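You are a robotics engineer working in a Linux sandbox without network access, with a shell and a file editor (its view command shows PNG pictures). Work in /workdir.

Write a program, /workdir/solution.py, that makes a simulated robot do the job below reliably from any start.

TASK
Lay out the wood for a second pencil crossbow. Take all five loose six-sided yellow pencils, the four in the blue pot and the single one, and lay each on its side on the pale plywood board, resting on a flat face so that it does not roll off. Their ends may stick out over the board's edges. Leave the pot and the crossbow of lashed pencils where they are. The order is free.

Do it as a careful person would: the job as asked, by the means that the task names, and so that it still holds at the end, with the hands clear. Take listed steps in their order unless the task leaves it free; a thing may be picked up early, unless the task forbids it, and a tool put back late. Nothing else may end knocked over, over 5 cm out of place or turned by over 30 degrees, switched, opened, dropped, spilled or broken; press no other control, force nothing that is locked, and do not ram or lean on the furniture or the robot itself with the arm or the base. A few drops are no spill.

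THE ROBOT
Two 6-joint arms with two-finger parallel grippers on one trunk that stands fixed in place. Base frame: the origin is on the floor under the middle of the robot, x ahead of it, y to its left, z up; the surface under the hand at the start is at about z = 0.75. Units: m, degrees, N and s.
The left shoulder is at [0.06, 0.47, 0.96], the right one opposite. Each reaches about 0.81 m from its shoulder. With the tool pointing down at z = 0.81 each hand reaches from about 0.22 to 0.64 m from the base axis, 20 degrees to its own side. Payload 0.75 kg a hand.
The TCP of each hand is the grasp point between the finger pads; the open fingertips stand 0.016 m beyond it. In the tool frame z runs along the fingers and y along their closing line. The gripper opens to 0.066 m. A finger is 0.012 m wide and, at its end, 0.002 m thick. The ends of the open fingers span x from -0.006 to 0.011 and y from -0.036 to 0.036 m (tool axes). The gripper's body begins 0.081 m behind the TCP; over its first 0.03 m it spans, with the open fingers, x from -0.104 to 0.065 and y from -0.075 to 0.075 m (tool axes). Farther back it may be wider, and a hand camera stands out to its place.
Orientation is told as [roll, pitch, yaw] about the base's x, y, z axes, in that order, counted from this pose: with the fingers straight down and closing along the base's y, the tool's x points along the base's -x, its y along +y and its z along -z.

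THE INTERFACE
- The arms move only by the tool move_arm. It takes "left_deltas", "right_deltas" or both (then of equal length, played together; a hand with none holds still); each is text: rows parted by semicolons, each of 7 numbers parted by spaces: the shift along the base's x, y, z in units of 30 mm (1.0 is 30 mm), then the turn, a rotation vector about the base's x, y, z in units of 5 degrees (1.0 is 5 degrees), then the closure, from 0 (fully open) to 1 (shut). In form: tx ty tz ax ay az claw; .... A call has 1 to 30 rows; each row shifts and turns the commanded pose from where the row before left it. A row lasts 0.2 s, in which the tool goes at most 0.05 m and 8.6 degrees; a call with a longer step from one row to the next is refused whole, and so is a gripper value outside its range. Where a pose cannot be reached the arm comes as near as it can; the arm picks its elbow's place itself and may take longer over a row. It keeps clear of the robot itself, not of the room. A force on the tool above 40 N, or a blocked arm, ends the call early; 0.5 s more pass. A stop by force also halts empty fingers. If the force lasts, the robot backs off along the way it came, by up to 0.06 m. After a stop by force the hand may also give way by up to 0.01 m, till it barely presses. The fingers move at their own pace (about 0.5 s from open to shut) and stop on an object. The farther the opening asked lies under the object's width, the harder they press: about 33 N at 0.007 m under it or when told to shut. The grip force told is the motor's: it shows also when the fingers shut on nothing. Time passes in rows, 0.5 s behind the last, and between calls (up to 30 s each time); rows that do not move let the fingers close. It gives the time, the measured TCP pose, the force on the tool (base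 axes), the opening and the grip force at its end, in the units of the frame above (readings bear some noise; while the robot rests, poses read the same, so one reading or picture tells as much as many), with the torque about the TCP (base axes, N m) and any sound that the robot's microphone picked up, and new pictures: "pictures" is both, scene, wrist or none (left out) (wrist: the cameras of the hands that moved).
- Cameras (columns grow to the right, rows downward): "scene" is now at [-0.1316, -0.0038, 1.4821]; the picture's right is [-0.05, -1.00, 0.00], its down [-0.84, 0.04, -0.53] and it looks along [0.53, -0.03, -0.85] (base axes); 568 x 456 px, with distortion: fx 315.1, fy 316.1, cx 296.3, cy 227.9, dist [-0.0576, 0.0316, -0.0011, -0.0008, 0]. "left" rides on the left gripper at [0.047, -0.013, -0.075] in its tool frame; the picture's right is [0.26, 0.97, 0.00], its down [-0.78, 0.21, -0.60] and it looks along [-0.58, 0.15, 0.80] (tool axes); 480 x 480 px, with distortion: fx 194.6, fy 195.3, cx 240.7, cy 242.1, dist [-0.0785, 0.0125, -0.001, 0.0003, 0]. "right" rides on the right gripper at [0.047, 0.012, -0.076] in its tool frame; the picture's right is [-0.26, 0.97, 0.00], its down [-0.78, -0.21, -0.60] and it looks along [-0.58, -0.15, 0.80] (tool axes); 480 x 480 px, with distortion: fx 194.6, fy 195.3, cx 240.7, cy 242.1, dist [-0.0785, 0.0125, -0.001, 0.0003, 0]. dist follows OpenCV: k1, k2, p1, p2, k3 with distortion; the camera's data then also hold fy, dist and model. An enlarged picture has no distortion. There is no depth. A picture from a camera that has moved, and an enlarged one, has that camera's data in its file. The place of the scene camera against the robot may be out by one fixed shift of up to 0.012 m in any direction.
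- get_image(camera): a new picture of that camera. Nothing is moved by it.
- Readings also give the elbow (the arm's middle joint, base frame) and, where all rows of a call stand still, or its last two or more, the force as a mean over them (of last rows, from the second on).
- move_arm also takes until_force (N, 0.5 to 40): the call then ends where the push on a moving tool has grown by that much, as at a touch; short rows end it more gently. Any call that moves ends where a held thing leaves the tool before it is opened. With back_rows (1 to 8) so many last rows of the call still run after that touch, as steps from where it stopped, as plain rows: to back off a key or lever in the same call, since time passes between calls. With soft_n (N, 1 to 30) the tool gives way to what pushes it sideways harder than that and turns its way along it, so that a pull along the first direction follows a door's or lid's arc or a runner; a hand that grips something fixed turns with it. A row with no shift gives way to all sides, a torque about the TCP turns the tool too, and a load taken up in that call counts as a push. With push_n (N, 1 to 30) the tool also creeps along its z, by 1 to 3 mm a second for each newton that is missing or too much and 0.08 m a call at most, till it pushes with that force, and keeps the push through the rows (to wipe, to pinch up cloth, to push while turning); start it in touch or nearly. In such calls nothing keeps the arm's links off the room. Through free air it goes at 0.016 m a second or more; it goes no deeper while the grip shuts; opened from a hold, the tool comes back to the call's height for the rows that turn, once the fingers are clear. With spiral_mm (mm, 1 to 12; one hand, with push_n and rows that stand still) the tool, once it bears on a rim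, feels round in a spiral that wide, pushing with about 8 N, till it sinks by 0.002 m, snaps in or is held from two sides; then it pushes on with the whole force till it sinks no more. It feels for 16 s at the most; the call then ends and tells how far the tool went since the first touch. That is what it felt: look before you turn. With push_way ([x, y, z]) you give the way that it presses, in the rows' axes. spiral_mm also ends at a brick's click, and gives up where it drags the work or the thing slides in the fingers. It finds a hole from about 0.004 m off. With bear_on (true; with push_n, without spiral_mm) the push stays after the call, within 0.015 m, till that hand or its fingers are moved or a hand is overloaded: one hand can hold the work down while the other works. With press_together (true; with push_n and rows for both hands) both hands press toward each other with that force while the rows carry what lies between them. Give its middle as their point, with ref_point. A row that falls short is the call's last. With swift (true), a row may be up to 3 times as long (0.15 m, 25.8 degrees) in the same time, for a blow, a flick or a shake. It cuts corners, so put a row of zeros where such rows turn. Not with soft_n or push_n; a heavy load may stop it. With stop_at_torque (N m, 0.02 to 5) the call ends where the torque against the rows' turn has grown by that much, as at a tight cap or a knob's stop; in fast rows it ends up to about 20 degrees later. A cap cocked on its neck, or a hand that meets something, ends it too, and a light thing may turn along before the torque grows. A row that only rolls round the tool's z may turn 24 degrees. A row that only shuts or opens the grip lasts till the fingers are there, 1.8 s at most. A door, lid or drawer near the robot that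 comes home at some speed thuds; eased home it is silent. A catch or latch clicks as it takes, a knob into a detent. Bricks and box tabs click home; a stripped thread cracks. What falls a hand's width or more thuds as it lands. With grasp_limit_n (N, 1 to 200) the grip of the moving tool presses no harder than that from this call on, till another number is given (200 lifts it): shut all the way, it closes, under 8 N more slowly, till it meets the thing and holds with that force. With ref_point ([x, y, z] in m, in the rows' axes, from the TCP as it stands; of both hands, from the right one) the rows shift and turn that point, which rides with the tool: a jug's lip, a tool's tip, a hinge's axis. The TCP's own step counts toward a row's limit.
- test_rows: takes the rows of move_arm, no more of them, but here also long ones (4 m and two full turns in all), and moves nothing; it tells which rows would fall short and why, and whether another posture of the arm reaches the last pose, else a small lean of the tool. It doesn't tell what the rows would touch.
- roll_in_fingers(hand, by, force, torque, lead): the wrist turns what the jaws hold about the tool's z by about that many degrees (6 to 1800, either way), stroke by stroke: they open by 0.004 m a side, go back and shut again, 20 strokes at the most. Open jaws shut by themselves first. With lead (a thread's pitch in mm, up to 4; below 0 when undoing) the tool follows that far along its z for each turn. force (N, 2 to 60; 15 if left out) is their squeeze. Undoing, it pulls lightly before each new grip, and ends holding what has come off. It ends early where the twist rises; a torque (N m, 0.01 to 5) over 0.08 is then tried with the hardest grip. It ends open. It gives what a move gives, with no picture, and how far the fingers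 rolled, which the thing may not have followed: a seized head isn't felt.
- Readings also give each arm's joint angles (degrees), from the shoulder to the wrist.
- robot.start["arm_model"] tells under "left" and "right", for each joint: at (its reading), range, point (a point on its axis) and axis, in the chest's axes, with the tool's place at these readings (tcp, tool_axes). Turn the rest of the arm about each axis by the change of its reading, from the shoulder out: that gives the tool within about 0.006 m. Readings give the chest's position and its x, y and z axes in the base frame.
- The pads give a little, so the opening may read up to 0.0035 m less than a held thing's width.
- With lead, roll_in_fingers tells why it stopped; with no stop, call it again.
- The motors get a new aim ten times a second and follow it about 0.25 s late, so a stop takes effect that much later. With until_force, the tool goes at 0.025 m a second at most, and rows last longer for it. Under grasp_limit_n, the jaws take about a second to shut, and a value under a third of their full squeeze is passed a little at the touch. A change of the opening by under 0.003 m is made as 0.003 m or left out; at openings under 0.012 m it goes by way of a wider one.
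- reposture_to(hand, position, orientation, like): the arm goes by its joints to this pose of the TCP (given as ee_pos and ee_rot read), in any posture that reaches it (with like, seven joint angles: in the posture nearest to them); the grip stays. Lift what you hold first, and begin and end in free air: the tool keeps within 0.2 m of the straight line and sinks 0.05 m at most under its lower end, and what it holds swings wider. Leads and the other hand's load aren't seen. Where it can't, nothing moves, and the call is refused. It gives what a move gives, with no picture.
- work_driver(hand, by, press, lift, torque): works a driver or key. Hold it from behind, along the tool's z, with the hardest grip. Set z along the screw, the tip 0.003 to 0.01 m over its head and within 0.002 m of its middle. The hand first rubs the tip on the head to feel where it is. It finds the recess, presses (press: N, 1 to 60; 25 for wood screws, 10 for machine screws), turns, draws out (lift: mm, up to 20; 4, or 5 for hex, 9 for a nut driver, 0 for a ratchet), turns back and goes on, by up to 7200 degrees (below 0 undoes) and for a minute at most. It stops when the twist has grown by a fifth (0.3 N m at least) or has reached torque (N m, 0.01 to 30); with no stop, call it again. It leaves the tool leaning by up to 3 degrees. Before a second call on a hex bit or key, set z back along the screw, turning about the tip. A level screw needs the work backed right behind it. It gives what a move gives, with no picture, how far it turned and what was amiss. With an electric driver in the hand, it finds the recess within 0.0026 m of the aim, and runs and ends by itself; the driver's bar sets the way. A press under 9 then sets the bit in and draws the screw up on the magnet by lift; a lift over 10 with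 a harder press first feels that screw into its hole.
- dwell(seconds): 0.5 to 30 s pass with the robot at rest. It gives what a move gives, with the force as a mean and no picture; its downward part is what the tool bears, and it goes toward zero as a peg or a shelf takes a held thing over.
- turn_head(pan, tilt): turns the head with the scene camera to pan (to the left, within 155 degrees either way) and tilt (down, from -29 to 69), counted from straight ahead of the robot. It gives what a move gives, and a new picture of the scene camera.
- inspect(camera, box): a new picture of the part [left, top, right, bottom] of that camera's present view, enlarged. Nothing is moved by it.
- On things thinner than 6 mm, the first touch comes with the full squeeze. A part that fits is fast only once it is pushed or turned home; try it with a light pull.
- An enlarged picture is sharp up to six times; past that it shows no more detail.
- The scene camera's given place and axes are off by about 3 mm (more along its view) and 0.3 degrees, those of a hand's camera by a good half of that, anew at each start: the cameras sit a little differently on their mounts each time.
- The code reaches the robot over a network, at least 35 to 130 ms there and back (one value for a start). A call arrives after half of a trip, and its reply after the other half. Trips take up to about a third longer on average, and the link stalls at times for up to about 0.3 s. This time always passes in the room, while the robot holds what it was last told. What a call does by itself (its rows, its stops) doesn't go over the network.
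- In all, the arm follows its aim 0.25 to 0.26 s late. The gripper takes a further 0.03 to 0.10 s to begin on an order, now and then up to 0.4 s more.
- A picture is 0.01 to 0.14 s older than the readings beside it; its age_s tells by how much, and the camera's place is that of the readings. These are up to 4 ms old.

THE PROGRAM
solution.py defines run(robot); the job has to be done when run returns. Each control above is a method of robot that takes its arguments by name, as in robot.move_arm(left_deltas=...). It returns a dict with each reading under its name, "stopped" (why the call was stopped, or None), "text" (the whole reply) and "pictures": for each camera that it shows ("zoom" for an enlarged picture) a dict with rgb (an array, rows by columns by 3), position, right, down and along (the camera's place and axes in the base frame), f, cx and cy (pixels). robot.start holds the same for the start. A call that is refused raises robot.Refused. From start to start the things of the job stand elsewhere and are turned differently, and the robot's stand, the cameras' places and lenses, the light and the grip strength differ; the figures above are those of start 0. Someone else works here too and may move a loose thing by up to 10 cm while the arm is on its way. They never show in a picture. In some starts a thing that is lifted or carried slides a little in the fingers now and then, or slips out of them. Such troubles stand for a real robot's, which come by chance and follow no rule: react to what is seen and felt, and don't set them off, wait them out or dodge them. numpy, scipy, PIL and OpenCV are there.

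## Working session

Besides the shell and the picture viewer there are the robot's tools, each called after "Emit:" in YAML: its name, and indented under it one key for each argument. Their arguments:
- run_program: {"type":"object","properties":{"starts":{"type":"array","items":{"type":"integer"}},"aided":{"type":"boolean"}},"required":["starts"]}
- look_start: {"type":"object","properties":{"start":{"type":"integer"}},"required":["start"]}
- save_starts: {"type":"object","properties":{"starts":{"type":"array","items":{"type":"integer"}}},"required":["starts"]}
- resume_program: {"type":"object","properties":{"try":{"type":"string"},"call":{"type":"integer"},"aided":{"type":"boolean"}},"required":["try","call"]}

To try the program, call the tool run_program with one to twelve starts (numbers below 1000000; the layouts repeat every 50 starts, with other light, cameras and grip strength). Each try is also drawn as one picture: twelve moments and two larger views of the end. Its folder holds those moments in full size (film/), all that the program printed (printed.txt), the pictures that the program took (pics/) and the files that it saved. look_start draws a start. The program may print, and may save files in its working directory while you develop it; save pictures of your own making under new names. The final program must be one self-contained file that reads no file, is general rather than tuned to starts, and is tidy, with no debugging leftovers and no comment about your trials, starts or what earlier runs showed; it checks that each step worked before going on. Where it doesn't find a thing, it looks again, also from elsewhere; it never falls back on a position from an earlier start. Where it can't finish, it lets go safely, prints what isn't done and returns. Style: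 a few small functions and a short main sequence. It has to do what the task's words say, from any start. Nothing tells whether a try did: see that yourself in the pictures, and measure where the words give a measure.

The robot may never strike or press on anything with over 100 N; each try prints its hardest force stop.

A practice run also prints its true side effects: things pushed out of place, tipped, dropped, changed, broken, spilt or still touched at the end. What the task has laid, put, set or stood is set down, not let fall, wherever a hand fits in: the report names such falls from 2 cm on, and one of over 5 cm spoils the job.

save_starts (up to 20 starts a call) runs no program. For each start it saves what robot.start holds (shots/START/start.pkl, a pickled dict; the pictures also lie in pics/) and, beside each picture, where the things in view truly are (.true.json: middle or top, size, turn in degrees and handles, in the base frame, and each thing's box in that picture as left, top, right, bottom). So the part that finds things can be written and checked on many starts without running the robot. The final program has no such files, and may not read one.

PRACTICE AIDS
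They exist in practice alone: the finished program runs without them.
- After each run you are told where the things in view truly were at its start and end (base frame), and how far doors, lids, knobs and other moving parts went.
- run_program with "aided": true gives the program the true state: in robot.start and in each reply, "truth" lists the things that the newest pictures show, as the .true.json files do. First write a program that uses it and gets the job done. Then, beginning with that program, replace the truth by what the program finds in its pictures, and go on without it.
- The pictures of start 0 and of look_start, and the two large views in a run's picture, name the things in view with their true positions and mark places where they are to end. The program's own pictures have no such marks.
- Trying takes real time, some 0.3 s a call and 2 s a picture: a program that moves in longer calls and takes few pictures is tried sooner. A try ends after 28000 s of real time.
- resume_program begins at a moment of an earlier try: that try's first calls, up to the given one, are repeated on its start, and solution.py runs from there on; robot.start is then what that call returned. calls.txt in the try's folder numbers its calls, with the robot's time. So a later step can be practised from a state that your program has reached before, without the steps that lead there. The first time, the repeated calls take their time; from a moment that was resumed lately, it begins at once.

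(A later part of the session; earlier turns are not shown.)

```bash
cd /workdir && wc -l core.py && sed -n 1,330p core.py
```

```text
1011 core.py
"""Lay the five loose pencils side by side on the plywood board.

Both arms and the scene camera are first calibrated on the board's outline. Then, pencil by
pencil: survey the desk, locate a pencil from several hand-camera views, pick it, lay it down.
Lengths are in metres, angles in degrees.
"""
from collections import namedtuple
from itertools import islice, product

import cv2
import numpy as np
from scipy import ndimage
from scipy.optimize import least_squares, minimize
from scipy.spatial.transform import Rotation

# The things of the job.
COUNT, LENGTH, RADIUS = 5, 0.175, 0.0037
DESK, BOARD_TOP, BOARD_HALF = 0.75, 0.762, np.array([0.075, 0.055])
POT_RADIUS, POT_RIM = 0.037, 0.85
WORK_AREA = (0.16, 0.54, -0.46, 0.46)
SPACING = 0.019

# The robot.
UPPER_ARM, FOREARM, HAND, CRANK = 0.30585, 0.3, 0.1998, 11.227
JOINT_MIN = np.array([-60, -70, 38, -160, 15, -160])
JOINT_MAX = np.array([100, 66, 160, 160, 108, 160])
PARKED = np.array([0.0, -20, 110, 0, 90, 0])
TOOL_DOWN = np.diag([-1.0, 1, -1])
LINK_TO_TOOL = np.array([[0, 0, 1.0], [0, 1, 0], [-1, 0, 0]])
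PLATFORM_EDGE, PLATFORM_TOP, FAR_LIMIT = 0.175, 0.835, 0.58
WIDE, READY, LOOSE, SHUT = 0.066, 0.024, 0.014, 0.0
PINCH = np.array([0.002, 0, 0.0095])
UP = np.array([0, 0, 1.0])

# Spheres (x, y, z, radius) round the hand's bulky parts, in the tool frame, margin included.
HAND_BODY = np.array([(0, y, -0.095, 0.045) for y in (-0.048, 0, 0.048)]
                     + [(-0.08, y, -0.112, 0.042) for y in (-0.012, 0.012)]
                     + [(0.05, 0, -0.083, 0.032), (0, 0, -0.145, 0.05)])

Pencil = namedtuple("Pencil", "centre axis twist", defaults=[0])
Grasp = namedtuple("Grasp", "standoff grip lifted opening held cost")
Placing = namedtuple("Placing", "hover down spot cost")


class Mishap(Exception):
    """A step did not turn out as planned."""


# ---------------------------------------------------------------- geometry

def norm(v):
    return np.linalg.norm(v, axis=-1)


def unit(v):
    return v / (norm(v)[..., None] + 1e-12)


def euler(order, angles):
    return Rotation.from_euler(order, angles, degrees=True).as_matrix()


def turn(vector):
    return Rotation.from_rotvec(vector, degrees=True).as_matrix()


def turn_between(a, b):
    return Rotation.from_matrix(b @ a.T).as_rotvec(degrees=True)


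def along(pencil, count=2):
    """Points from one end of the pencil to the other."""
    return pencil.centre + np.linspace(-0.5, 0.5, count)[:, None] * LENGTH * pencil.axis


def upright(pencil):
    return pencil.axis[2] > 0.3


def distance_to(points, a, b):
    share = np.clip((points - a) @ (b - a) / ((b - a) @ (b - a)), 0, 1)
    return norm(points - a - share[..., None] * (b - a))


def gap(pencil, others):
    """Least distance from a pencil's axis to those of the others."""
    return min((distance_to(along(pencil, 60), *along(o)).min() for o in others), default=1.0)


def mismatch(a, b):
    """How far pencil a lies beside pencil b at the worst."""
    return distance_to(along(a, 5)[1:4], *along(b)).max()


def among(pencil, others, tolerance):
    return any(mismatch(pencil, other) < tolerance for other in others)


def without(pencils, *some):
    return [p for p in pencils if not any(p is other for other in some)]


def lies_under(a, b):
    steps = (along(b, 60)[:, None] - along(a, 60)).reshape(-1, 3)
    step = steps[norm(steps).argmin()]
    return norm(step) < 3 * RADIUS and step[2] > 0.003


def around(point, reach):
    return point[0] - reach, point[0] + reach, point[1] - reach, point[1] + reach


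def grid(x0, x1, y0, y1, heights, step):
    axes = np.arange(x0, x1, step), np.arange(y0, y1, step), heights
    return np.stack(np.meshgrid(*axes, indexing="ij"), -1).squeeze().astype(np.float32)


def to_board(points, board):
    return (points - [board[0], board[1], 0]) @ euler("z", board[2])


def from_board(points, board):
    return points @ euler("z", board[2]).T + [board[0], board[1], 0]


def outside_board(points, board):
    """Signed distance from the outline of a board at (x, y, yaw)."""
    return (abs(to_board(points, board)[..., :2]) - BOARD_HALF).max(-1)


# ---------------------------------------------------------------- seeing

def camera_axes(picture):
    return np.column_stack([picture["right"], picture["down"], picture["along"]])


class View:
    """A picture with its camera's pose. Hues count from tint, the board's colour in that camera."""

    def __init__(self, picture, position, axes, tint):
        self.picture, self.position, self.axes = picture, position, axes
        self.rgb = cv2.GaussianBlur(picture["rgb"].astype(np.float32), (0, 0), 0.7) + 4
        r, g, b = np.moveaxis(np.log(self.rgb / tint), -1, 0)
        warmth = (r + g) / 2 - b
        self.pale, self.warm = self.rgb.min(-1), self.rgb / tint @ [0.5, 0.5, -1]
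        self.blue = np.clip((b - r - 0.4) / 0.3, 0, 1)
        self.yellow = np.clip((warmth - 0.12) / 0.24, 0, 1) * (abs(r - g - 0.07) < 0.13) * (g > -1.9)

    def pixels(self, points):
        pic = self.picture
        x, y, z = np.moveaxis((points - self.position) @ self.axes, -1, 0)
        x, y = x / np.maximum(z, 1e-3), y / np.maximum(z, 1e-3)
        k1, k2, p1, p2, _ = pic.get("dist", np.zeros(5))
        rr = np.minimum(x * x + y * y, 4)
        scale = 1 + rr * (k1 + rr * k2) + 2 * (p1 * y + p2 * x)
        return (pic["cx"] + pic["f"] * (x * scale + p2 * rr),
                pic["cy"] + pic.get("fy", pic["f"]) * (y * scale + p1 * rr))

    def sample(self, image, points):
        return ndimage.map_coordinates(image, self.pixels(points)[::-1], order=1)

    def shows(self, points, slack=RADIUS):
        """Whether there is yellow, however faint in a highlight, along a straight run of points."""
        across = unit(np.cross(points[-1] - points[0], points[0] - self.position))
        band = points + np.linspace(-slack, slack, 7)[:, None, None] * across
        return (self.sample(self.yellow, band).max(0) > 0.15).mean() > 0.75

    def cast(self, points, height):
        """Where the sight lines through the points meet a level plane."""
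        rays = points - self.position
        return self.position + rays * (height - self.position[2]) / rays[..., 2:]


def best_fit(score, guess, steps):
    simplex = guess + np.vstack([np.zeros(len(steps)), np.diag(steps)])
    return minimize(lambda x: -score(x), guess, method="Nelder-Mead",
                    options={"initial_simplex": simplex, "maxfev": 200}).x


def board_face(board):
    (a, b), step = BOARD_HALF, 0.002
    return from_board(grid(step / 2 - a, a, step / 2 - b, b, BOARD_TOP, step), board)


def find_board(view):
    """(x, y, yaw) of the palest board-sized patch of the desk, or None."""
    desk = grid(*WORK_AREA, BOARD_TOP, 0.004)
    pale = view.sample(view.pale, desk)
    dark = 1.5 * np.median(pale)
    evidence = np.maximum(view.pale - dark, 0)
    x, y, _ = desk[ndimage.maximum_position(ndimage.gaussian_filter(np.maximum(pale - dark, 0), 11))]

    def score(board):
        return view.sample(evidence, board_face(board)).mean()

    fits = [best_fit(score, np.array([x, y, yaw]), [0.01, 0.01, 15]) for yaw in (0, 60, 120)]
    board = max(fits, key=score)
    return board if (view.sample(view.pale, board_face(board)) > dark).mean() > 0.3 else None


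def board_has_moved(view, board):
    """Whether a hand camera shows wood outside the board's last known outline, or desk inside it."""
    step = 0.003
    plane = grid(*around(board, 0.16), BOARD_TOP, step)
    pale, outside = view.sample(view.pale, plane), outside_board(plane, board)
    pale = pale / max(np.percentile(pale[outside < 0], 90), 1) * (view.sample(view.yellow, plane) < 0.15)
    patches, _ = ndimage.label(ndimage.binary_opening(pale > 0.75))
    wood = np.isin(patches, patches[outside < 0]) & (patches > 0)
    above_fingers = view.pixels(plane)[1] < 0.4 * len(view.pale)
    desk = ndimage.binary_opening((0 < pale) & (pale < 0.5) & above_fingers)
    return (wood & (outside > 0.008) | desk & (outside < -0.008)).sum() * step ** 2 > 0.0005


def find_pot(view):
    """The middle of the blue pot's foot, or None."""
    desk = grid(*WORK_AREA, (DESK + POT_RIM) / 2, 0.002)
    x, y, z = desk[ndimage.maximum_position(ndimage.gaussian_filter(view.sample(view.blue, desk), 16))]
    outline = desk[distance_to(desk, *view.cast(np.array([[x, y, DESK + 0.012], [x, y, POT_RIM]]), z)) < POT_RADIUS]
    dx, dy = best_fit(lambda d: view.sample(view.blue, outline + [*d, 0]).mean(), np.zeros(2), [0.01, 0.01])
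    return np.array([x + dx, y + dy, DESK]) if view.sample(view.blue, outline + [dx, dy, 0]).mean() > 0.25 else None


def strongest_line(points, weights):
    """The two ends of the best supported unbroken straight run of points."""
    def beside(cloud, centre, axis):
        return norm(np.cross(cloud - centre, axis))

    rng = np.random.default_rng(0)
    some = rng.permutation(len(points))[:1500]
    lines = [(a, unit(b - a)) for a, b in rng.choice(points, (600, 2)) if 0.01 < norm(b - a) < LENGTH]
    if not lines:
        return points[0], points[0] + 0.001
    centre, axis = max(lines, key=lambda line: weights[some] @ (beside(points[some], *line) < RADIUS))
    for _ in range(4):
        near = np.flatnonzero(beside(points, centre, axis) < 1.5 * RADIUS)
        near = near[np.argsort(points[near] @ axis)]
        near = max(np.split(near, 1 + np.flatnonzero(np.diff(points[near] @ axis) > 0.03)), key=len)
        centre = np.average(points[near], axis=0, weights=weights[near])
        spread = points[near] - centre
        axis = np.linalg.eigh(spread.T * weights[near] @ spread)[1][:, -1]
    first, last = np.percentile(spread @ axis, [1, 99])
    return centre + (first - 0.001) * axis, centre + (last + 0.001) * axis


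def find_pencils(views, points):
    """The pencils among those points that look yellow in all views, or in all but one."""
    spare = min(1, len(views) - 1)
    yellow = np.empty((len(points), 0))
    for view in views:
        yellow = np.column_stack([yellow, view.sample(view.yellow, points)])
        keep = (yellow < 0.5).sum(1) <= spare
        points, yellow = points[keep], yellow[keep]
    weights, unclaimed, found = (yellow + 0.2).prod(1), yellow >= 0.5, []
    for _ in range(3 * COUNT):
        left = unclaimed.sum(1) > spare
        if left.sum() < 40:
            break
        low, high = sorted(strongest_line(points[left], weights[left]), key=lambda end: end[2])
        axis, seen = unit(high - low), norm(high - low)
        solid = seen > 0.05 and (distance_to(points[left], low, high) < RADIUS).sum() > 1500 * seen
        unclaimed[distance_to(points, low, high) < 1.5 * RADIUS] = False
        if not solid:
            continue
        found.append(Pencil(high - axis * (LENGTH if axis[2] > 0.3 else seen) / 2, axis))
        for i, view in enumerate(views):
            rays = [unit(p - view.position) for p in (points, low, high)]
            sight = unit(rays[1] + rays[2])
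            apart = distance_to(*(ray / (ray @ sight)[..., None] for ray in rays))
            unclaimed[:, i] &= apart * norm(high - view.position) > 1.5 * RADIUS
    return found


def refine(pencil, views):
    """Fit a pencil to the middle of its streak, wherever a view shows that apart from others."""
    shares, offsets = np.linspace(-0.5, 0.5, 25), np.linspace(-0.008, 0.008, 33)
    for _ in range(4):
        slopes, misses = [0.1 * np.eye(6)], [np.zeros(6)]
        for view in views:
            across = unit(np.cross(pencil.axis, pencil.centre - view.position))
            cuts = along(pencil, len(shares))[:, None] + offsets[:, None] * across
            warm = view.sample(view.warm, cuts)
            peak = np.maximum(warm - np.maximum(warm.max(1, keepdims=True) / 2, 0.03), 0)
            clear = (peak.max(1) > 0) & (peak[:, [0, -1]].max(1) == 0) & (view.sample(view.yellow, cuts).max(1) > 0.5)
            slopes.append(np.kron(np.column_stack([np.ones(clear.sum()), shares[clear]]), across))
            misses.append(peak[clear] @ offsets / peak[clear].sum(1))
        slopes, misses = np.vstack(slopes), np.concatenate(misses)
        step = least_squares(lambda x: slopes @ x - misses, np.zeros(6), loss="soft_l1", f_scale=0.0005).x
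        pencil = Pencil(pencil.centre + step[:3], unit(pencil.axis + step[3:] / LENGTH))
    return pencil


def grounded(pencil):
    """The pencil brought to rest on the desk, the board or the pot's floor, if it is that near."""
    heights = along(pencil)[:, 2]
    if upright(pencil):
        rise = np.clip(DESK + 0.005 - heights[0], -0.01, 0.03)
        return Pencil(pencil.centre + pencil.axis * rise / pencil.axis[2], pencil.axis)
    for level in DESK + RADIUS, BOARD_TOP + RADIUS:
        if abs(heights - level).max() < 0.004:
            return Pencil(np.array([*pencil.centre[:2], level]), unit(pencil.axis * [1, 1, 0]))
    return pencil


def is_real(pencil, views, pot):
    """Whether the pencil rests on something, and shows in each view where the pot doesn't hide it."""
    points = along(pencil, 44)[2:-2]
    for view in views:
        hidden = np.any([(points[:, 2] < z) & (norm((view.cast(points, z) - pot)[:, :2]) < POT_RADIUS + 0.004)
                         for z in np.linspace(DESK, POT_RIM, 8)], axis=0)
        end_on = abs(unit(points[-1] - view.position) @ pencil.axis) > 0.97
        if not end_on and hidden.mean() < 0.85 and not view.shows(points[~hidden]):
            return False
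    at_pot = norm((points - pot)[:, :2]).min() < POT_RADIUS + 0.012
    return points[:, 2].min() > DESK - 0.008 and (at_pot or points[:, 2].max() < BOARD_TOP + 0.035)


def off_edge(angle):
    """An angle round a pencil's axis, counted from the nearest of its six edges."""
    return (angle + 30) % 60 - 30


def cross_section(view, middle, axis, across):
    """The slopes of the three colours across a pencil, in steps of 0.1 mm, along its sharpest direction."""
    stations, offsets = np.linspace(-0.007, 0.007, 80), np.arange(-0.012, 0.012, 0.0001)
    slopes = []
    for skew in np.linspace(-0.15, 0.15, 31):
        strip = middle + stations[:, None, None] * (axis + skew * across) + offsets[:, None] * across
        colours = [np.median(view.sample(view.rgb[..., c], strip), axis=0) + 4 for c in range(3)]
        slopes.append(ndimage.gaussian_filter1d(np.log(colours), 1, order=1))
    return max(slopes, key=lambda slope: (slope[0] ** 2 + (slope[0] - slope[2]) ** 2).sum())
```

```bash
cd /workdir && sed -n 330,680p core.py
```

```text
    return max(slopes, key=lambda slope: (slope[0] ** 2 + (slope[0] - slope[2]) ** 2).sum())


def find_twist(view, middle, axis, origin):
    """The angle from the direction origin to a pencil's nearest edge, from a close view round middle."""
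    across = unit(np.cross(axis, view.position - middle))
    toward = np.cross(across, axis)
    nearness = RADIUS / ((view.position - middle) @ toward)
    slopes = cross_section(view, middle, axis, across)
    yellowing = ndimage.gaussian_filter1d(slopes[0] - slopes[2], 1.2)
    first, last = max(((i, i + width) for width in range(62, 90) for i in range(len(yellowing) - width)),
                      key=lambda sides: max(yellowing[sides[0]], 0) * -yellowing[sides[1]])
    creases = ndimage.gaussian_filter1d(norm(np.gradient(slopes, axis=1).T), 2)

    def evidence(angle):
        turns = np.radians(angle + np.arange(-120, 120, 60))
        lines = np.sin(turns) / (1 - nearness * np.cos(turns))
        shares = (lines - lines.min()) / np.ptp(lines)
        inner = first + (last - first) * shares[abs(shares - 0.5) < 0.29]
        return np.interp(inner, range(len(creases)), creases).sum()

    return off_edge(max(range(0, 60, 2), key=evidence) - np.degrees(np.arctan2(origin @ across, origin @ toward)))


def board_outline(view, board):
    """Sight lines, in camera axes, to the outline of the pale patch near the board; its colour."""
    plane = grid(*around(board, 0.16), BOARD_TOP, 0.0005)
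    red, near = view.sample(view.rgb[..., 0], plane), norm(plane[..., :2] - board[:2]) < 0.07
    mask = (red > 0.7 * np.percentile(red[near], 70)).astype(np.uint8)
    mask = cv2.morphologyEx(mask, cv2.MORPH_OPEN, cv2.getStructuringElement(cv2.MORPH_ELLIPSE, (21, 21)))
    inside = plane[near & (ndimage.uniform_filter(mask * 1.0, 120) > 0.8)]
    if not len(inside):
        raise Mishap("the board is not in the picture")
    columns, rows = np.vstack(cv2.findContours(mask, cv2.RETR_EXTERNAL, cv2.CHAIN_APPROX_NONE)[0])[::8, 0].T
    outline = plane[rows, columns]
    outline = outline[norm(outline - np.median(inside, axis=0)) < norm(BOARD_HALF) + 0.005]
    tint = [np.median(view.sample(view.rgb[..., c], inside)) for c in range(3)]
    return unit(outline - view.position) @ view.axes, np.array(tint)


class Head:
    """The scene camera. error holds the shift and the turn that correct its given pose."""
    SPREAD = np.array([0.008] * 3 + [0.3] * 3)

    def __init__(self, robot):
        self.robot, self.error, self.tint = robot, np.zeros(6), np.array([190, 195, 165])
        self.pan = self.whole = None

    def face(self, pan):
        if pan != self.pan:
            self.pan, self.whole = pan, self.robot.turn_head(pan=pan, tilt=57)["pictures"]["scene"]

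    @staticmethod
    def camera(picture, error):
        return picture["position"] + error[:3], turn(error[3:]) @ camera_axes(picture)

    def view(self, picture):
        return View(picture, *self.camera(picture, self.error), self.tint)

    def look(self, area=WORK_AREA):
        """An enlarged view of an area of the desk."""
        pixels = self.view(self.whole).pixels(np.array(list(product(area[:2], area[2:], [DESK]))))
        pixels = np.clip(np.transpose(pixels), 0, self.whole["rgb"].shape[1::-1]).astype(int)
        box = pixels.min(0).tolist() + pixels.max(0).tolist()
        return self.view(self.robot.inspect(camera="scene", box=box)["pictures"]["zoom"])


# ---------------------------------------------------------------- moving

class Arm:
    """One arm, moved along paths of joint angles.

    error holds six joint offsets (true minus read) and the hand camera's shift and turn.
    """
    SPREAD = np.array([0.7, 0.7, 0.7, 4, 2, 4] + [0.002] * 3 + [0.2] * 3)

    def __init__(self, robot, name):
        self.robot, self.name, self.side = robot, name, 1 if name == "right" else -1
        start = robot.start
        self.shoulder = np.add(start["chest position"], start["arm_model"][name]["point"][1])
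        self.error, self.tint = np.zeros(12), np.array([190, 195, 165])
        self.heading, self.trim = np.zeros(6), np.zeros(6)
        self.opening, self.held, self.parked = WIDE, None, False
        self.read(start)
        self.command = self.aim(self.joints)
        place, axes = self.pose(self.reading)
        picture = start["pictures"][name]
        self.mount = axes.T @ (picture["position"] - place), axes.T @ camera_axes(picture)

    def links(self, q):
        """Elbow, wrist and tool axes for joint angles q."""
        elbow = self.shoulder + UPPER_ARM * euler("ZY", [self.side * q[0], q[1] + CRANK])[:, 2]
        forearm = euler("ZY", [self.side * q[0], q[1] + q[2] - 90])
        axes = forearm @ euler("XYX", [self.side * q[3], q[4], self.side * q[5]]) @ LINK_TO_TOOL
        return elbow, elbow + FOREARM * forearm[:, 0], axes

    def pose(self, q):
        _, wrist, axes = self.links(q)
        return wrist + HAND * axes[:, 2], axes

    def solve(self, place, axes):
        """Joint angles for a tool pose, with the arm stretched out if it is too far."""
        reach = place - HAND * axes[:, 2] - self.shoulder
        span = min(norm(reach), UPPER_ARM + FOREARM - 1e-6)
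        swing, rise = np.degrees([np.arctan2(reach[1], reach[0]), np.arcsin(unit(reach)[2])])
        upper, fore = (np.degrees(np.arccos((a * a + span * span - b * b) / (2 * a * span)))
                       for a, b in ((UPPER_ARM, FOREARM), (FOREARM, UPPER_ARM)))
        m = euler("ZY", [swing, fore - rise]).T @ axes @ LINK_TO_TOOL.T
        roll, bend, spin = np.degrees([np.arctan2(m[1, 0], -m[2, 0]), np.arccos(np.clip(m[0, 0], -1, 1)),
                                       np.arctan2(m[0, 1], m[0, 2])])
        return np.array([self.side * swing, 90 - rise - upper - CRANK, upper + fore + CRANK,
                         self.side * roll, bend, self.side * spin])

    def camera(self, picture, error):
        place, axes = self.pose(picture["joints"] + error[:6])
        return place + axes @ (self.mount[0] + error[6:9]), axes @ turn(error[9:]) @ self.mount[1]

    @property
    def joints(self):
        return self.reading + self.error[:6]

    @property
    def holding(self):
        return self.opening == SHUT and 0.002 < self.width < 0.0095

    def check_hold(self):
        if not self.holding:
            raise Mishap(f"the {self.name} hand does not hold a pencil")

    def read(self, reply):
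        axes = euler("xyz", reply[self.name + "_ee_rot"]) @ TOOL_DOWN
        self.reading = self.solve(np.array(reply[self.name + "_ee_pos"]), axes)
        self.width = reply[self.name + "_opening"]

    def aim(self, q):
        """The pose to command so that the joints come to rest at q despite sag and friction."""
        reach = norm((self.links(q)[1] - self.shoulder)[:2])
        sag = np.array([0, 2.92 * reach, 0.35, 0, 0, 0])
        friction = np.array([0.14, 0.26 + 1.75 * reach, 0.38, 0.19, 0.19, 0.2])
        return self.pose(q - self.error[:6] - sag + friction * self.heading + self.trim)

    def follow(self, path):
        """Go through the joint angles of path, one a row."""
        rows, before, self.parked = [], self.joints, False
        for q in path:
            self.heading = np.where(abs(q - before) > 0.02, np.sign(q - before), self.heading)
            place, axes = self.aim(q)
            step = [*(place - self.command[0]) / 0.03, *turn_between(self.command[1], axes) / 5]
            rows.append(" ".join(f"{x:.5f}" for x in [*step, 1 - self.opening / WIDE]))
            self.command, before = (place, axes), q
        for first in range(0, len(rows), 30):
            self.send(rows[first:first + 30])
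        if abs(self.joints - path[-1]).max() > 4:
            raise Mishap(f"the {self.name} arm did not arrive")

    def send(self, rows, pictures="none"):
        reply = self.robot.move_arm(**{self.name + "_deltas": ";".join(rows)}, pictures=pictures)
        self.read(reply)
        if reply["stopped"]:
            raise Mishap(f"the {self.name} arm stopped: {reply['stopped']}")
        return reply

    def glide(self, goal, step=0.008):
        """Move the tool in a straight line to its pose at the joint angles goal."""
        (p0, r0), (p1, r1) = self.pose(self.joints), self.pose(goal)
        twist = turn_between(r0, r1)
        shares = np.linspace(0, 1, 2 + int(max(norm(p1 - p0) / step, norm(twist) / 4)))[1:]
        self.follow([self.solve(p0 + s * (p1 - p0), turn(s * twist) @ r0) for s in shares])

    def settle(self, goal):
        """Take out what is left between the reading and the goal."""
        for _ in range(3):
            if norm(self.pose(goal)[0] - self.pose(self.joints)[0]) < 0.0015:
                break
            short = goal - self.joints
            self.trim += np.where(short * self.heading > 0, 0.7 * short, 0)
            self.follow([goal])

    def close_in(self, goal):
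        """Settle in free air just short of the goal, then go the rest gently."""
        share = min(0.008 / norm(self.pose(goal)[0] - self.pose(self.joints)[0]), 1)
        near = goal + share * (self.joints - goal)
        self.glide(near)
        self.settle(near)
        self.glide(goal, 0.003)

    def set_opening(self, opening, pictures="none"):
        self.opening = opening
        return self.send([f"0 0 0 0 0 0 {1 - opening / WIDE:.5f}"], pictures)

    def look(self):
        picture = dict(self.set_opening(self.opening, "wrist")["pictures"][self.name], joints=self.reading)
        return View(picture, *self.camera(picture, self.error), self.tint)

    def see_twist(self, view, pencil, origin):
        """find_twist for a pencil just beside the fingers, by enlarging the present view."""
        place, axes = self.pose(self.joints)
        station = (0.019 - (pencil.centre - place) @ axes[:, 0]) / (pencil.axis @ axes[:, 0])
        middle = pencil.centre + np.clip(station, -0.44 * LENGTH, 0.44 * LENGTH) * pencil.axis
        u, v = np.clip(view.pixels(middle), 40, np.array(view.pale.shape[::-1]) - 40).astype(int).tolist()
        picture = self.robot.inspect(camera=self.name, box=[u - 40, v - 40, u + 40, v + 40])["pictures"]["zoom"]
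        return find_twist(View(picture, view.position, view.axes, self.tint), middle, pencil.axis, origin)

    def anchor(self):
        """Command the parked posture outright, so that the rows that follow start from a known pose."""
        place, axes = self.aim(PARKED)
        angles = Rotation.from_matrix(axes @ TOOL_DOWN).as_euler("xyz", degrees=True)
        self.read(self.robot.reposture_to(hand=self.name, position=place.tolist(), orientation=angles.tolist(),
                                          like=np.insert(PARKED, 2, 0).tolist()))
        self.command, self.parked = (place, axes), True

    def back_off(self):
        """Take up from where a broken-off move has left the arm, and get clear."""
        if self.holding:
            self.set_opening(SHUT)
        else:
            self.held = None
            self.set_opening(min(max(self.width + 0.008, LOOSE), WIDE))
        self.command = self.aim(self.joints)
        place, axes = self.pose(self.joints)
        goal = self.solve(place + 0.03 * (UP if self.held else -axes[:, 2]), axes)
        if in_range(goal):
            self.glide(goal)


def in_range(*postures):
    return all((JOINT_MIN <= q).all() and (q <= JOINT_MAX).all() for q in postures)


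def strain(q):
    """A cost that grows as joints near their limits."""
    return (np.maximum(1 - np.minimum(q - JOINT_MIN, JOINT_MAX - q) / 25, 0) ** 2).sum()


def finger_spheres(opening):
    shape = [(-0.002, 0.001, 0.013, 0.003), (0.006, 0.001, 0.013, 0.003), (0.002, 0.003, 0.002, 0.007),
             (0.002, 0.005, -0.014, 0.013), (0, 0.009, -0.036, 0.021), (0, 0.012, -0.062, 0.032)]
    return np.array([(x, side * (opening / 2 + y), z, r) for x, y, z, r in shape for side in (-1, 1)])


def clearance(arm, q, obstacles, opening, held=None):
    """Least distance from the arm at q, and a pencil it holds, to the room and to capsules."""
    elbow, wrist, axes = arm.links(q)
    spheres = [HAND_BODY, finger_spheres(opening)]
    if held:
        spheres.append(np.column_stack([along(held, 20), np.full(20, RADIUS)]))
    spheres = np.vstack(spheres)
    centres = np.vstack([wrist + (spheres[:, :3] + [0, 0, HAND]) @ axes.T, np.linspace(wrist, elbow, 7)[:4]])
    radii = np.append(spheres[:, 3], [0.052] * 4)
    x, _, z = centres.T
    room = [z - np.where(radii > 0.03, BOARD_TOP + 0.005, DESK - 0.005), FAR_LIMIT - x,
            np.hypot(np.maximum(x - PLATFORM_EDGE, 0), np.maximum(z - PLATFORM_TOP, 0))]
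    return (np.min(room + [distance_to(centres, a, b) - r for a, b, r in obstacles], axis=0) - radii).min()


def route(arm, start, goal, obstacles):
    """A clear path of joint angles; the shoulder raises the arm on the way as far as needed."""
    def room(q):
        return clearance(arm, q, obstacles, arm.opening, arm.held)

    def leg(a, b):
        (p0, r0), (p1, r1) = arm.pose(a), arm.pose(b)
        turned = abs(b - a)
        rows = max(turned[:3].sum() / 3.5, (turned[[0, 3, 4, 5]].sum() + abs((b - a)[1:3].sum())) / 7.5)
        shares = np.cumsum([0.3, 0.7] + [1] * int(max(rows - 1, 0)) + [0.7, 0.3])
        return [a + s * (b - a) for s in shares / shares[-1]] if rows > 0 else []

    wanted, tried = min(0.025, 0.8 * room(start), 0.8 * room(goal)), []
    for lifts in sorted(product((0, 8, 18, 32), repeat=2), key=sum):
        a, b = (q - [0, lift, 0, 0, 0, 0] for q, lift in zip((start, goal), lifts))
        path = leg(start, a) + leg(a, b) + leg(b, goal)
        shortfall = sum(max(wanted - room(q), 0) for q in path)
        if shortfall == 0:
            return path
        tried.append((shortfall, path))
    return min(tried, key=lambda t: t[0])[1]


def travel(arm, goal, obstacles):
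    arm.trim = np.zeros(6)
    arm.follow(route(arm, arm.joints, goal, obstacles))


# ---------------------------------------------------------------- planning

def viewpoints(arm, target, eyes, obstacles, count, spin_weight):
    """Postures whose hand camera sees the target, clear of the fingers, apart from each other and the eyes."""
    options = []
    for bearing, tilt, spin in product(range(0, 360, 30), (12, 26, 40, 52), range(0, 360, 45)):
        axes = euler("ZYZ", [bearing, tilt, spin]) @ TOOL_DOWN
        q = arm.solve(target - axes @ [0.03, 0, 0.19], axes)
        if in_range(q) and clearance(arm, q, obstacles, WIDE) > 0.025:
            options.append((q, np.append(axes[:, 2], spin_weight * np.radians(q[3:]))))
    if len(options) < count:
        raise Mishap(f"the {arm.name} hand cannot look at {target.round(2)}")

    def merit(option):
        apart = min(norm(option[1] - other[1]) for other in chosen)
        return min(apart, 0.75 + 2 * spin_weight) - abs(option[0] - chosen[-1][0]).sum() / 1000

    chosen = [(arm.joints, np.append(unit(target - eye), np.zeros(3))) for eye in eyes]
    for _ in range(count):
        chosen.append(max(options, key=merit))
    return [q for q, _ in chosen[-count:]]


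def tool_pose(held, pencil, roll, floor, opening):
    """The tool's pose that puts held (tool frame) on pencil, the fingertips not under floor.

    roll turns the tool about the pencil, counted from the steepest approach.
    """
    def frame(axis, toward):
        side = unit(np.cross(toward, axis))
        return np.column_stack([axis, side, np.cross(axis, side)])

    axes = turn(roll * pencil.axis) @ frame(pencil.axis, -UP) @ frame(held.axis, UP).T
    place = pencil.centre - axes @ held.centre
    tips = np.array(list(product((-0.005, 0.008), (-opening / 2 - 0.001, opening / 2 + 0.001), [0.016])))
    return place + UP * max(floor - (place + tips @ axes.T)[:, 2].min(), 0), axes


def holds(offsets):
    """Ways to hold a pencil (in the tool frame) at offsets from its middle, each with a cost."""
    for offset, slant, way in product(offsets, (0, 15, 30), (1, -1)):
        axis = euler("y", way * slant * (np.sign(offset) or 1)) @ [way, 0, 0]
        yield Pencil(PINCH - offset * axis, axis), (slant / 40) ** 2 + (offset / 0.06) ** 2


def placings(arm, held, spot, obstacles):
    """The ways in which the arm can lay the held pencil on spot."""
    for way, roll in product((1, -1), range(-32, 33, 8)):
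        floor = spot.centre[2] - RADIUS + 0.0005
        place, axes = tool_pose(held, Pencil(spot.centre, way * spot.axis), roll, floor, LOOSE)
        down, hover = arm.solve(place, axes), arm.solve(place + 0.025 * (UP - axes[:, 2]), axes)
        if in_range(down, hover) and min(clearance(arm, q, obstacles, LOOSE, held) for q in (down, hover)) > 0:
            yield Placing(hover, down, spot, (roll / 20) ** 2 + (off_edge(held.twist + roll) / 7) ** 2 + strain(down))


def grasps(arm, held, pencil, lift, obstacles):
    """The ways in which the arm can take pencil so that it is held as given.

    Where there is no room, the fingers may nudge its neighbours; in the row on the board only slightly.
    """
    nudge = 0.003 if pencil.centre[2] == BOARD_TOP + RADIUS else 2 * RADIUS
    for roll in range(0, 360, 15) if upright(pencil) else (0, -12, 12):
        place, axes = tool_pose(held, pencil, roll, along(pencil)[:, 2].min() - RADIUS - 0.001, SHUT)
        postures = [arm.solve(p, axes) for p in (place - 0.045 * axes[:, 2], place, place + lift)]
        if not in_range(*postures):
            continue
        actual = Pencil(axes.T @ (pencil.centre - place), held.axis)
        cost = max(map(strain, postures)) + (0 if upright(pencil) else abs(roll) / 8)
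```

```bash
cd /workdir && sed -n 680,1030p core.py
```

```text
        cost = max(map(strain, postures)) + (0 if upright(pencil) else abs(roll) / 8)
        for opening, least in (READY, 0), (LOOSE, -nudge):
            room = min(clearance(arm, q, obstacles, opening) for q in np.linspace(*postures[:2], 3))
            if room > least:
                tight = 600 * (READY - opening) + 0.01 / (max(room, 0) + 0.002) - 1000 * min(room, 0)
                yield Grasp(*postures, opening, actual, cost + tight)
                break


def cheapest(options):
    return min(options, key=lambda option: option.cost, default=None)


def plan_grasp(arm, pencil, lift, spot, obstacles):
    """The best grasp from which the arm can go on to lay the pencil on spot, or None."""
    options = []
    for held, cost in holds([0.055, 0.075] if upright(pencil) else [0, -0.03, 0.03, -0.06, 0.06]):
        placing = cheapest(placings(arm, held, spot, obstacles))
        for grasp in grasps(arm, held, pencil, lift, obstacles) if placing else ():
            way = abs(placing.hover - grasp.lifted).sum() / 400
            options.append(grasp._replace(cost=grasp.cost + cost + placing.cost + way))
    return cheapest(options)


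# ---------------------------------------------------------------- the job

class Job:
    """What is known of the desk, and the steps of the work."""

    def __init__(self, robot):
        self.arms = [Arm(robot, "left"), Arm(robot, "right")]
        self.head = Head(robot)
        self.board = self.pot = self.scene = self.row_turn = None
        self.potted = None               # pencils in the pot; None while that is unknown
        self.laid, self.strays = [], []  # lying pencils: done, and still to be laid
        self.tried = []                  # what was looked at from where since the last success
        self.refused, self.mishaps = robot.Refused, 0
        self.calibrated = self.done = False

    def holder(self):
        return next((arm for arm in self.arms if arm.holding), None)

    def on_board(self, pencil):
        return outside_board(pencil.centre, self.board) < -0.006

    def nearest_arms(self, point):
        return sorted(self.arms, key=lambda arm: norm(arm.shoulder - point))

    def obstacles(self, apart_from=None):
        """Capsules (end, end, radius) round the arms' bases, the pot and the pencils."""
        found = [(arm.shoulder - 0.12 * UP, arm.shoulder - 0.03 * UP, 0.09) for arm in self.arms]
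        if self.pot is None:
            return found + [((DESK - 101) * UP, (DESK - 100) * UP, 100 + LENGTH)]  # a pencil may stand anywhere
        for angle in range(0, 360, 30):
            foot = self.pot + euler("z", angle)[:, 0] * (POT_RADIUS - 0.005)
            found.append((foot, foot + (POT_RIM - DESK - 0.005) * UP, 0.01))
        if self.potted is None:
            found.append((self.pot + 0.1 * UP, self.pot + 0.13 * UP, 0.075))
        return found + [(*along(p), RADIUS + 0.004 * p.axis[2]) for p in self.others(apart_from)]

    def others(self, pencil):
        return without(self.laid + self.strays + (self.potted or []), pencil)

    def make_way(self, working=None):
        """Park the arms that have nothing to do."""
        for arm in self.arms:
            if arm is not working and not arm.parked:
                travel(arm, PARKED, self.obstacles())
                arm.anchor()

    def look_round(self, arm, target, count, spin_weight=0.0):
        self.make_way(arm)
        arm.opening = WIDE
        views, eyes = [], [self.scene.position] + [eye for aim, eye in self.tried if norm(aim - target) < 0.03]
        for q in viewpoints(arm, target, eyes, self.obstacles(), count, spin_weight):
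            travel(arm, q, self.obstacles())
            views.append(arm.look())
        self.tried.append((target, views[0].position))
        return views

    def locate(self):
        """Find the board and the pot with the scene camera. Laid pencils go along with the board."""
        for pan in (0, 25, -25):
            self.head.face(pan)
            self.scene = self.head.look()
            board, pot = find_board(self.scene), find_pot(self.scene)
            if board is not None and pot is not None:
                break
        else:
            raise Mishap("the board or the pot is not to be seen")
        if self.board is not None:
            board[2] -= 180 * round((board[2] - self.board[2]) / 180)
            self.laid = [Pencil(from_board(to_board(p.centre, self.board), board),
                                euler("z", board[2] - self.board[2]) @ p.axis) for p in self.laid]
        self.board, self.pot = board, pot

    def calibrate(self):
        """Fit the errors of both arms and of the scene camera to views of the board's outline."""
        self.locate()
        middle = np.array([*self.board[:2], BOARD_TOP])
        shots = [(arm, view) for arm in self.arms for view in self.look_round(arm, middle, 5, 0.4)]
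        self.make_way()
        shots.append((self.head, self.head.look()))
        outlines = [board_outline(view, self.board) for _, view in shots]
        cameras = self.arms + [self.head]
        spread = np.concatenate([camera.SPREAD for camera in cameras] + [[0.03, 0.03, 5]])

        def unpack(x):
            *errors, shift = np.split(x * spread, np.cumsum([len(c.SPREAD) for c in cameras]))
            return dict(zip(cameras, errors)), self.board + shift

        def misses(x):
            errors, board = unpack(x)
            for (camera, view), (rays, _) in zip(shots, outlines):
                position, axes = camera.camera(view.picture, errors[camera])
                rays = rays @ axes.T
                yield outside_board(position + rays * (BOARD_TOP - position[2]) / rays[:, 2:], board)

        x = np.zeros(len(spread))
        for scale in (0.02, 0.003, 0.0007):
            x = least_squares(lambda x: np.append(np.arctan(np.concatenate(list(misses(x))) / scale), x), x).x
        if max(np.median(abs(miss)) for miss in misses(x)) > 0.0012:
            raise Mishap("the views of the board do not agree")
        for camera, error in unpack(x)[0].items():
            camera.error = error
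            camera.tint = np.median([o[1] for shot, o in zip(shots, outlines) if shot[0] is camera], axis=0)
        self.calibrated = True

    def scan(self, arm, target):
        """The pencils round target, from three views of the hand camera and the scene camera's."""
        space = grid(*around(target, 0.11), np.arange(DESK - 0.004, DESK + 0.19, 0.002), 0.002)
        space = space[(norm(space[..., :2] - self.pot[:2]) > POT_RADIUS) | (space[..., 2] > POT_RIM - 0.01)]
        views = self.look_round(arm, target, 3) + [self.scene]
        found = [grounded(refine(pencil, views)) for pencil in find_pencils(views, space)]
        found = [p for p in found if is_real(p, views if upright(p) else views[:-1], self.pot)]
        return [p for i, p in enumerate(found) if not among(p, found[:i], 0.005)]

    def lying(self, view):
        """The pencils that one view shows lying on the desk or the board."""
        plane = grid(*WORK_AREA, BOARD_TOP + RADIUS, 0.0015).reshape(-1, 3)
        for pencil in self.potted:
            plane = plane[distance_to(plane, *view.cast(along(pencil), BOARD_TOP + RADIUS)) > 0.012]
        return find_pencils([view], plane)

    def survey(self):
        """Find what stands in the pot, and sort the lying pencils into laid ones and strays."""
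        self.locate()
        close = self.head.look(around(self.board, 0.18))
        if not self.holder():
            self.potted = None
            found = self.scan(self.nearest_arms(self.pot)[0], self.pot + 0.13 * UP)
            self.potted = [p for p in found if along(p)[:, 2].max() > POT_RIM - 0.02]
        lying = [p for p in self.lying(close) if self.on_board(p)]
        lying += [p for p in self.lying(self.scene) if not among(p, lying, 0.012)]
        flat = [p for p in lying if self.on_board(p) and gap(p, without(lying, p)) > RADIUS]
        set_down, self.laid = self.laid, []
        for spot in set_down:
            flat.sort(key=lambda p: mismatch(p, spot))
            if flat and mismatch(flat[0], spot) < 0.014:
                self.laid.append(flat.pop(0))
            elif self.on_board(spot) and gap(spot, lying) > 0.012 and close.shows(along(spot, 20)[5:-5]):
                self.laid.append(spot)
        strays = sorted(without(lying, *self.laid), key=lambda p: outside_board(p.centre, self.board))
        self.strays, self.done = strays[:COUNT - len(self.laid)], len(self.laid) == COUNT

    def search(self):
        """Look for a missing pencil with the hand cameras."""
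        for y, x in product((-0.3, -0.1, 0.1, 0.3), (0.26, 0.42)):
            target = np.array([x, y, DESK + 0.05])
            seen = self.lying(*self.look_round(self.nearest_arms(target)[0], target, 1))
            self.strays = [p for p in seen if not among(p, self.laid, 0.014)]
            if self.strays:
                return
        raise Mishap("a pencil is nowhere to be seen")

    def row(self, yaw):
        """Five places side by side on the board, the one farthest from the pot's arm first."""
        axis, across, _ = euler("z", self.board[2] + yaw).T
        middle = np.array([*self.board[:2], BOARD_TOP + RADIUS])
        across *= np.sign(across @ (self.nearest_arms(self.pot)[0].shoulder - middle))
        return [Pencil(middle + SPACING * (i - (COUNT - 1) / 2) * across, axis) for i in range(COUNT)]

    def row_cost(self, yaw):
        arm, obstacles = self.nearest_arms(self.pot)[0], self.obstacles()
        return max(min((cost + placing.cost for held, cost in holds([0.055])
                        for placing in placings(arm, held, spot, obstacles)), default=100)
                   for spot in self.row(yaw)[1::3]) + yaw / 90

    def free_spots(self, pencil=None):
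        """Free places on the board; after them places on the desk, to take the pencil anew from."""
        if self.row_turn is None or not self.laid:
            self.row_turn = min((0, 90), key=self.row_cost)
        others = self.others(pencil)
        for least, spot in product((0.016, 0.012), self.row(self.row_turn)):
            nudged = (Pencil(spot.centre + d * np.cross(UP, spot.axis), spot.axis)
                      for d in (0, -0.002, 0.002, -0.004, 0.004, -0.006, 0.006))
            yield from [s for s in nudged if gap(s, others) > least][:1]
        for yaw, y, x in product((0, 60, -60), (0, -0.06, 0.06, -0.12, 0.12, -0.2, 0.2, -0.35), (0.32, 0.38)):
            spot = Pencil(np.array([x, y, DESK + RADIUS]), euler("z", yaw)[:, 0])
            if gap(spot, others) > 0.025 and outside_board(along(spot, 20), self.board).min() > 0.02:
                yield spot

    def way_out(self, pencil):
        """The shift that lifts a pencil free: out of the pot without dragging on its wall."""
        foot = along(pencil)[0]
        if not upright(pencil) or norm((foot - self.pot)[:2]) > POT_RADIUS + 0.005:
            return 0.05 * UP
        at_rim = foot + pencil.axis * (POT_RIM - foot[2]) / pencil.axis[2]
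        return (at_rim - foot) * [0.4, 0.4, 0] + (POT_RIM - DESK + 0.02) * UP

    def choose(self, pencils):
        """An arm, one of the pencils and a grasp from which it can be laid down."""
        plans = []
        for pencil in pencils:
            obstacles, lift = self.obstacles(pencil), self.way_out(pencil)
            buried = any(lies_under(pencil, other) for other in without(pencils, pencil))
            for spot, arm in product(islice(self.free_spots(pencil), 20), self.nearest_arms(pencil.centre)):
                grasp = plan_grasp(arm, pencil, lift, spot, obstacles)
                if grasp:
                    plans.append((grasp.cost + 10 * buried - 5 * self.on_board(spot), arm, pencil, grasp))
                    break
        if not plans:
            raise Mishap("no pencil can be reached")
        return sorted(plans, key=lambda plan: plan[0])[self.mishaps // 2 % len(plans)][1:]

    def examine(self, stray):
        """The exact poses of a stray pencil and of the strays that touch it, from close by."""
        found = self.scan(self.nearest_arms(stray.centre)[0], stray.centre)
        heap, exact = [p for p in self.strays if gap(p, [stray]) < 3 * RADIUS], []
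        for pencil in heap:
            found.sort(key=lambda p: mismatch(pencil, p))
            if found and mismatch(pencil, found[0]) < 0.04 and not among(found[0], self.laid, 0.005):
                exact.append(found.pop(0))
        if not exact:
            raise Mishap("the pencil is no longer where it was seen")
        self.strays = without(self.strays, *heap) + exact
        return exact

    def next_pencils(self):
        """The pencils to choose from: strays before the pot, but others after repeated mishaps."""
        if not self.strays and not self.potted:
            self.search()
        index = self.mishaps // 2 % (len(self.strays) + bool(self.potted))
        return self.examine(self.strays[index]) if index < len(self.strays) else self.potted

    def pick(self, arm, pencil, grasp):
        self.make_way(arm)
        arm.opening = grasp.opening
        travel(arm, grasp.standoff, self.obstacles())
        view = arm.look()
        pinched = pencil.centre + pencil.axis * ((PINCH - grasp.held.centre) @ grasp.held.axis)
        if not view.shows(pinched + np.linspace(-0.02, 0.02, 15)[:, None] * pencil.axis, 0.002):
            raise Mishap("the pencil is not in front of the fingers")
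        arm.close_in(grasp.grip)
        place, axes = arm.pose(arm.joints)
        arm.held = Pencil(axes.T @ (pencil.centre - place) * [1, 0, 1], unit(axes.T @ pencil.axis * [1, 0, 1]))
        arm.set_opening(SHUT)
        arm.check_hold()
        self.strays, self.potted = without(self.strays, pencil), without(self.potted, pencil)
        arm.glide(grasp.lifted, 0.012)
        place, axes = arm.pose(arm.joints)
        twist = arm.see_twist(arm.look(), Pencil(place + axes @ arm.held.centre, axes @ arm.held.axis), axes[:, 1])
        arm.check_hold()
        # A pencil that is gripped askew goes on turning toward its faces.
        arm.held = arm.held._replace(twist=30 * np.sin(np.radians(3 * twist)))

    def lay(self, arm):
        obstacles = self.obstacles()
        options = (cheapest(placings(arm, arm.held, spot, obstacles)) for spot in self.free_spots())
        placing = next(filter(None, options), None)
        if placing is None:
            raise Mishap("there is no place to lay the pencil")
        travel(arm, placing.hover, obstacles)
        if self.mishaps < 3 and board_has_moved(arm.look(), self.board):
            raise Mishap("the board has been moved")
        arm.close_in(placing.down)
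        arm.check_hold()
        arm.set_opening(LOOSE)
        arm.held = None
        arm.glide(placing.hover, 0.005)
        self.laid.append(placing.spot)
        self.check_faces(arm, [p for p in self.laid if gap(p, [placing.spot]) < 1.5 * SPACING])

    def check_faces(self, arm, pencils):
        """A pencil that balances on an edge does not count as laid."""
        view = arm.look()
        balancing = [p for p in pencils if abs(arm.see_twist(view, p, UP)) < 15]
        self.laid = without(self.laid, *balancing)
        if balancing:
            raise Mishap("a pencil has come to rest on an edge")

    def lay_next(self):
        self.make_way()
        if not self.calibrated:
            self.calibrate()
        self.survey()
        if not self.done:
            if not self.holder():
                self.pick(*self.choose(self.next_pencils()))
            self.lay(self.holder())

    def wind_up(self):
        if self.holder():
            self.lay(self.holder())
        self.make_way()

    def attempt(self, step):
        """Do a step and tell whether it worked. After one that did not, the arms get clear first."""
        try:
            for arm in self.arms:
                if self.mishaps and not arm.parked:
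                    arm.back_off()
            step()
            self.mishaps, self.tried = 0, []
        except (Mishap, self.refused) as mishap:
            print(mishap)
            self.mishaps += 1
        return not self.mishaps


def run(robot):
    job = Job(robot)
    for _ in range(7 * COUNT):
        job.attempt(job.lay_next)
        if job.done or job.mishaps > 8:
            break
    if not any(job.attempt(job.wind_up) for _ in range(3)):
        print("Not done: the hands are not clear.")
    if job.done:
        print("All five pencils lie on the board.")
    else:
        print(f"Not done: {len(job.laid)} of the five pencils have been laid on the board.")
```

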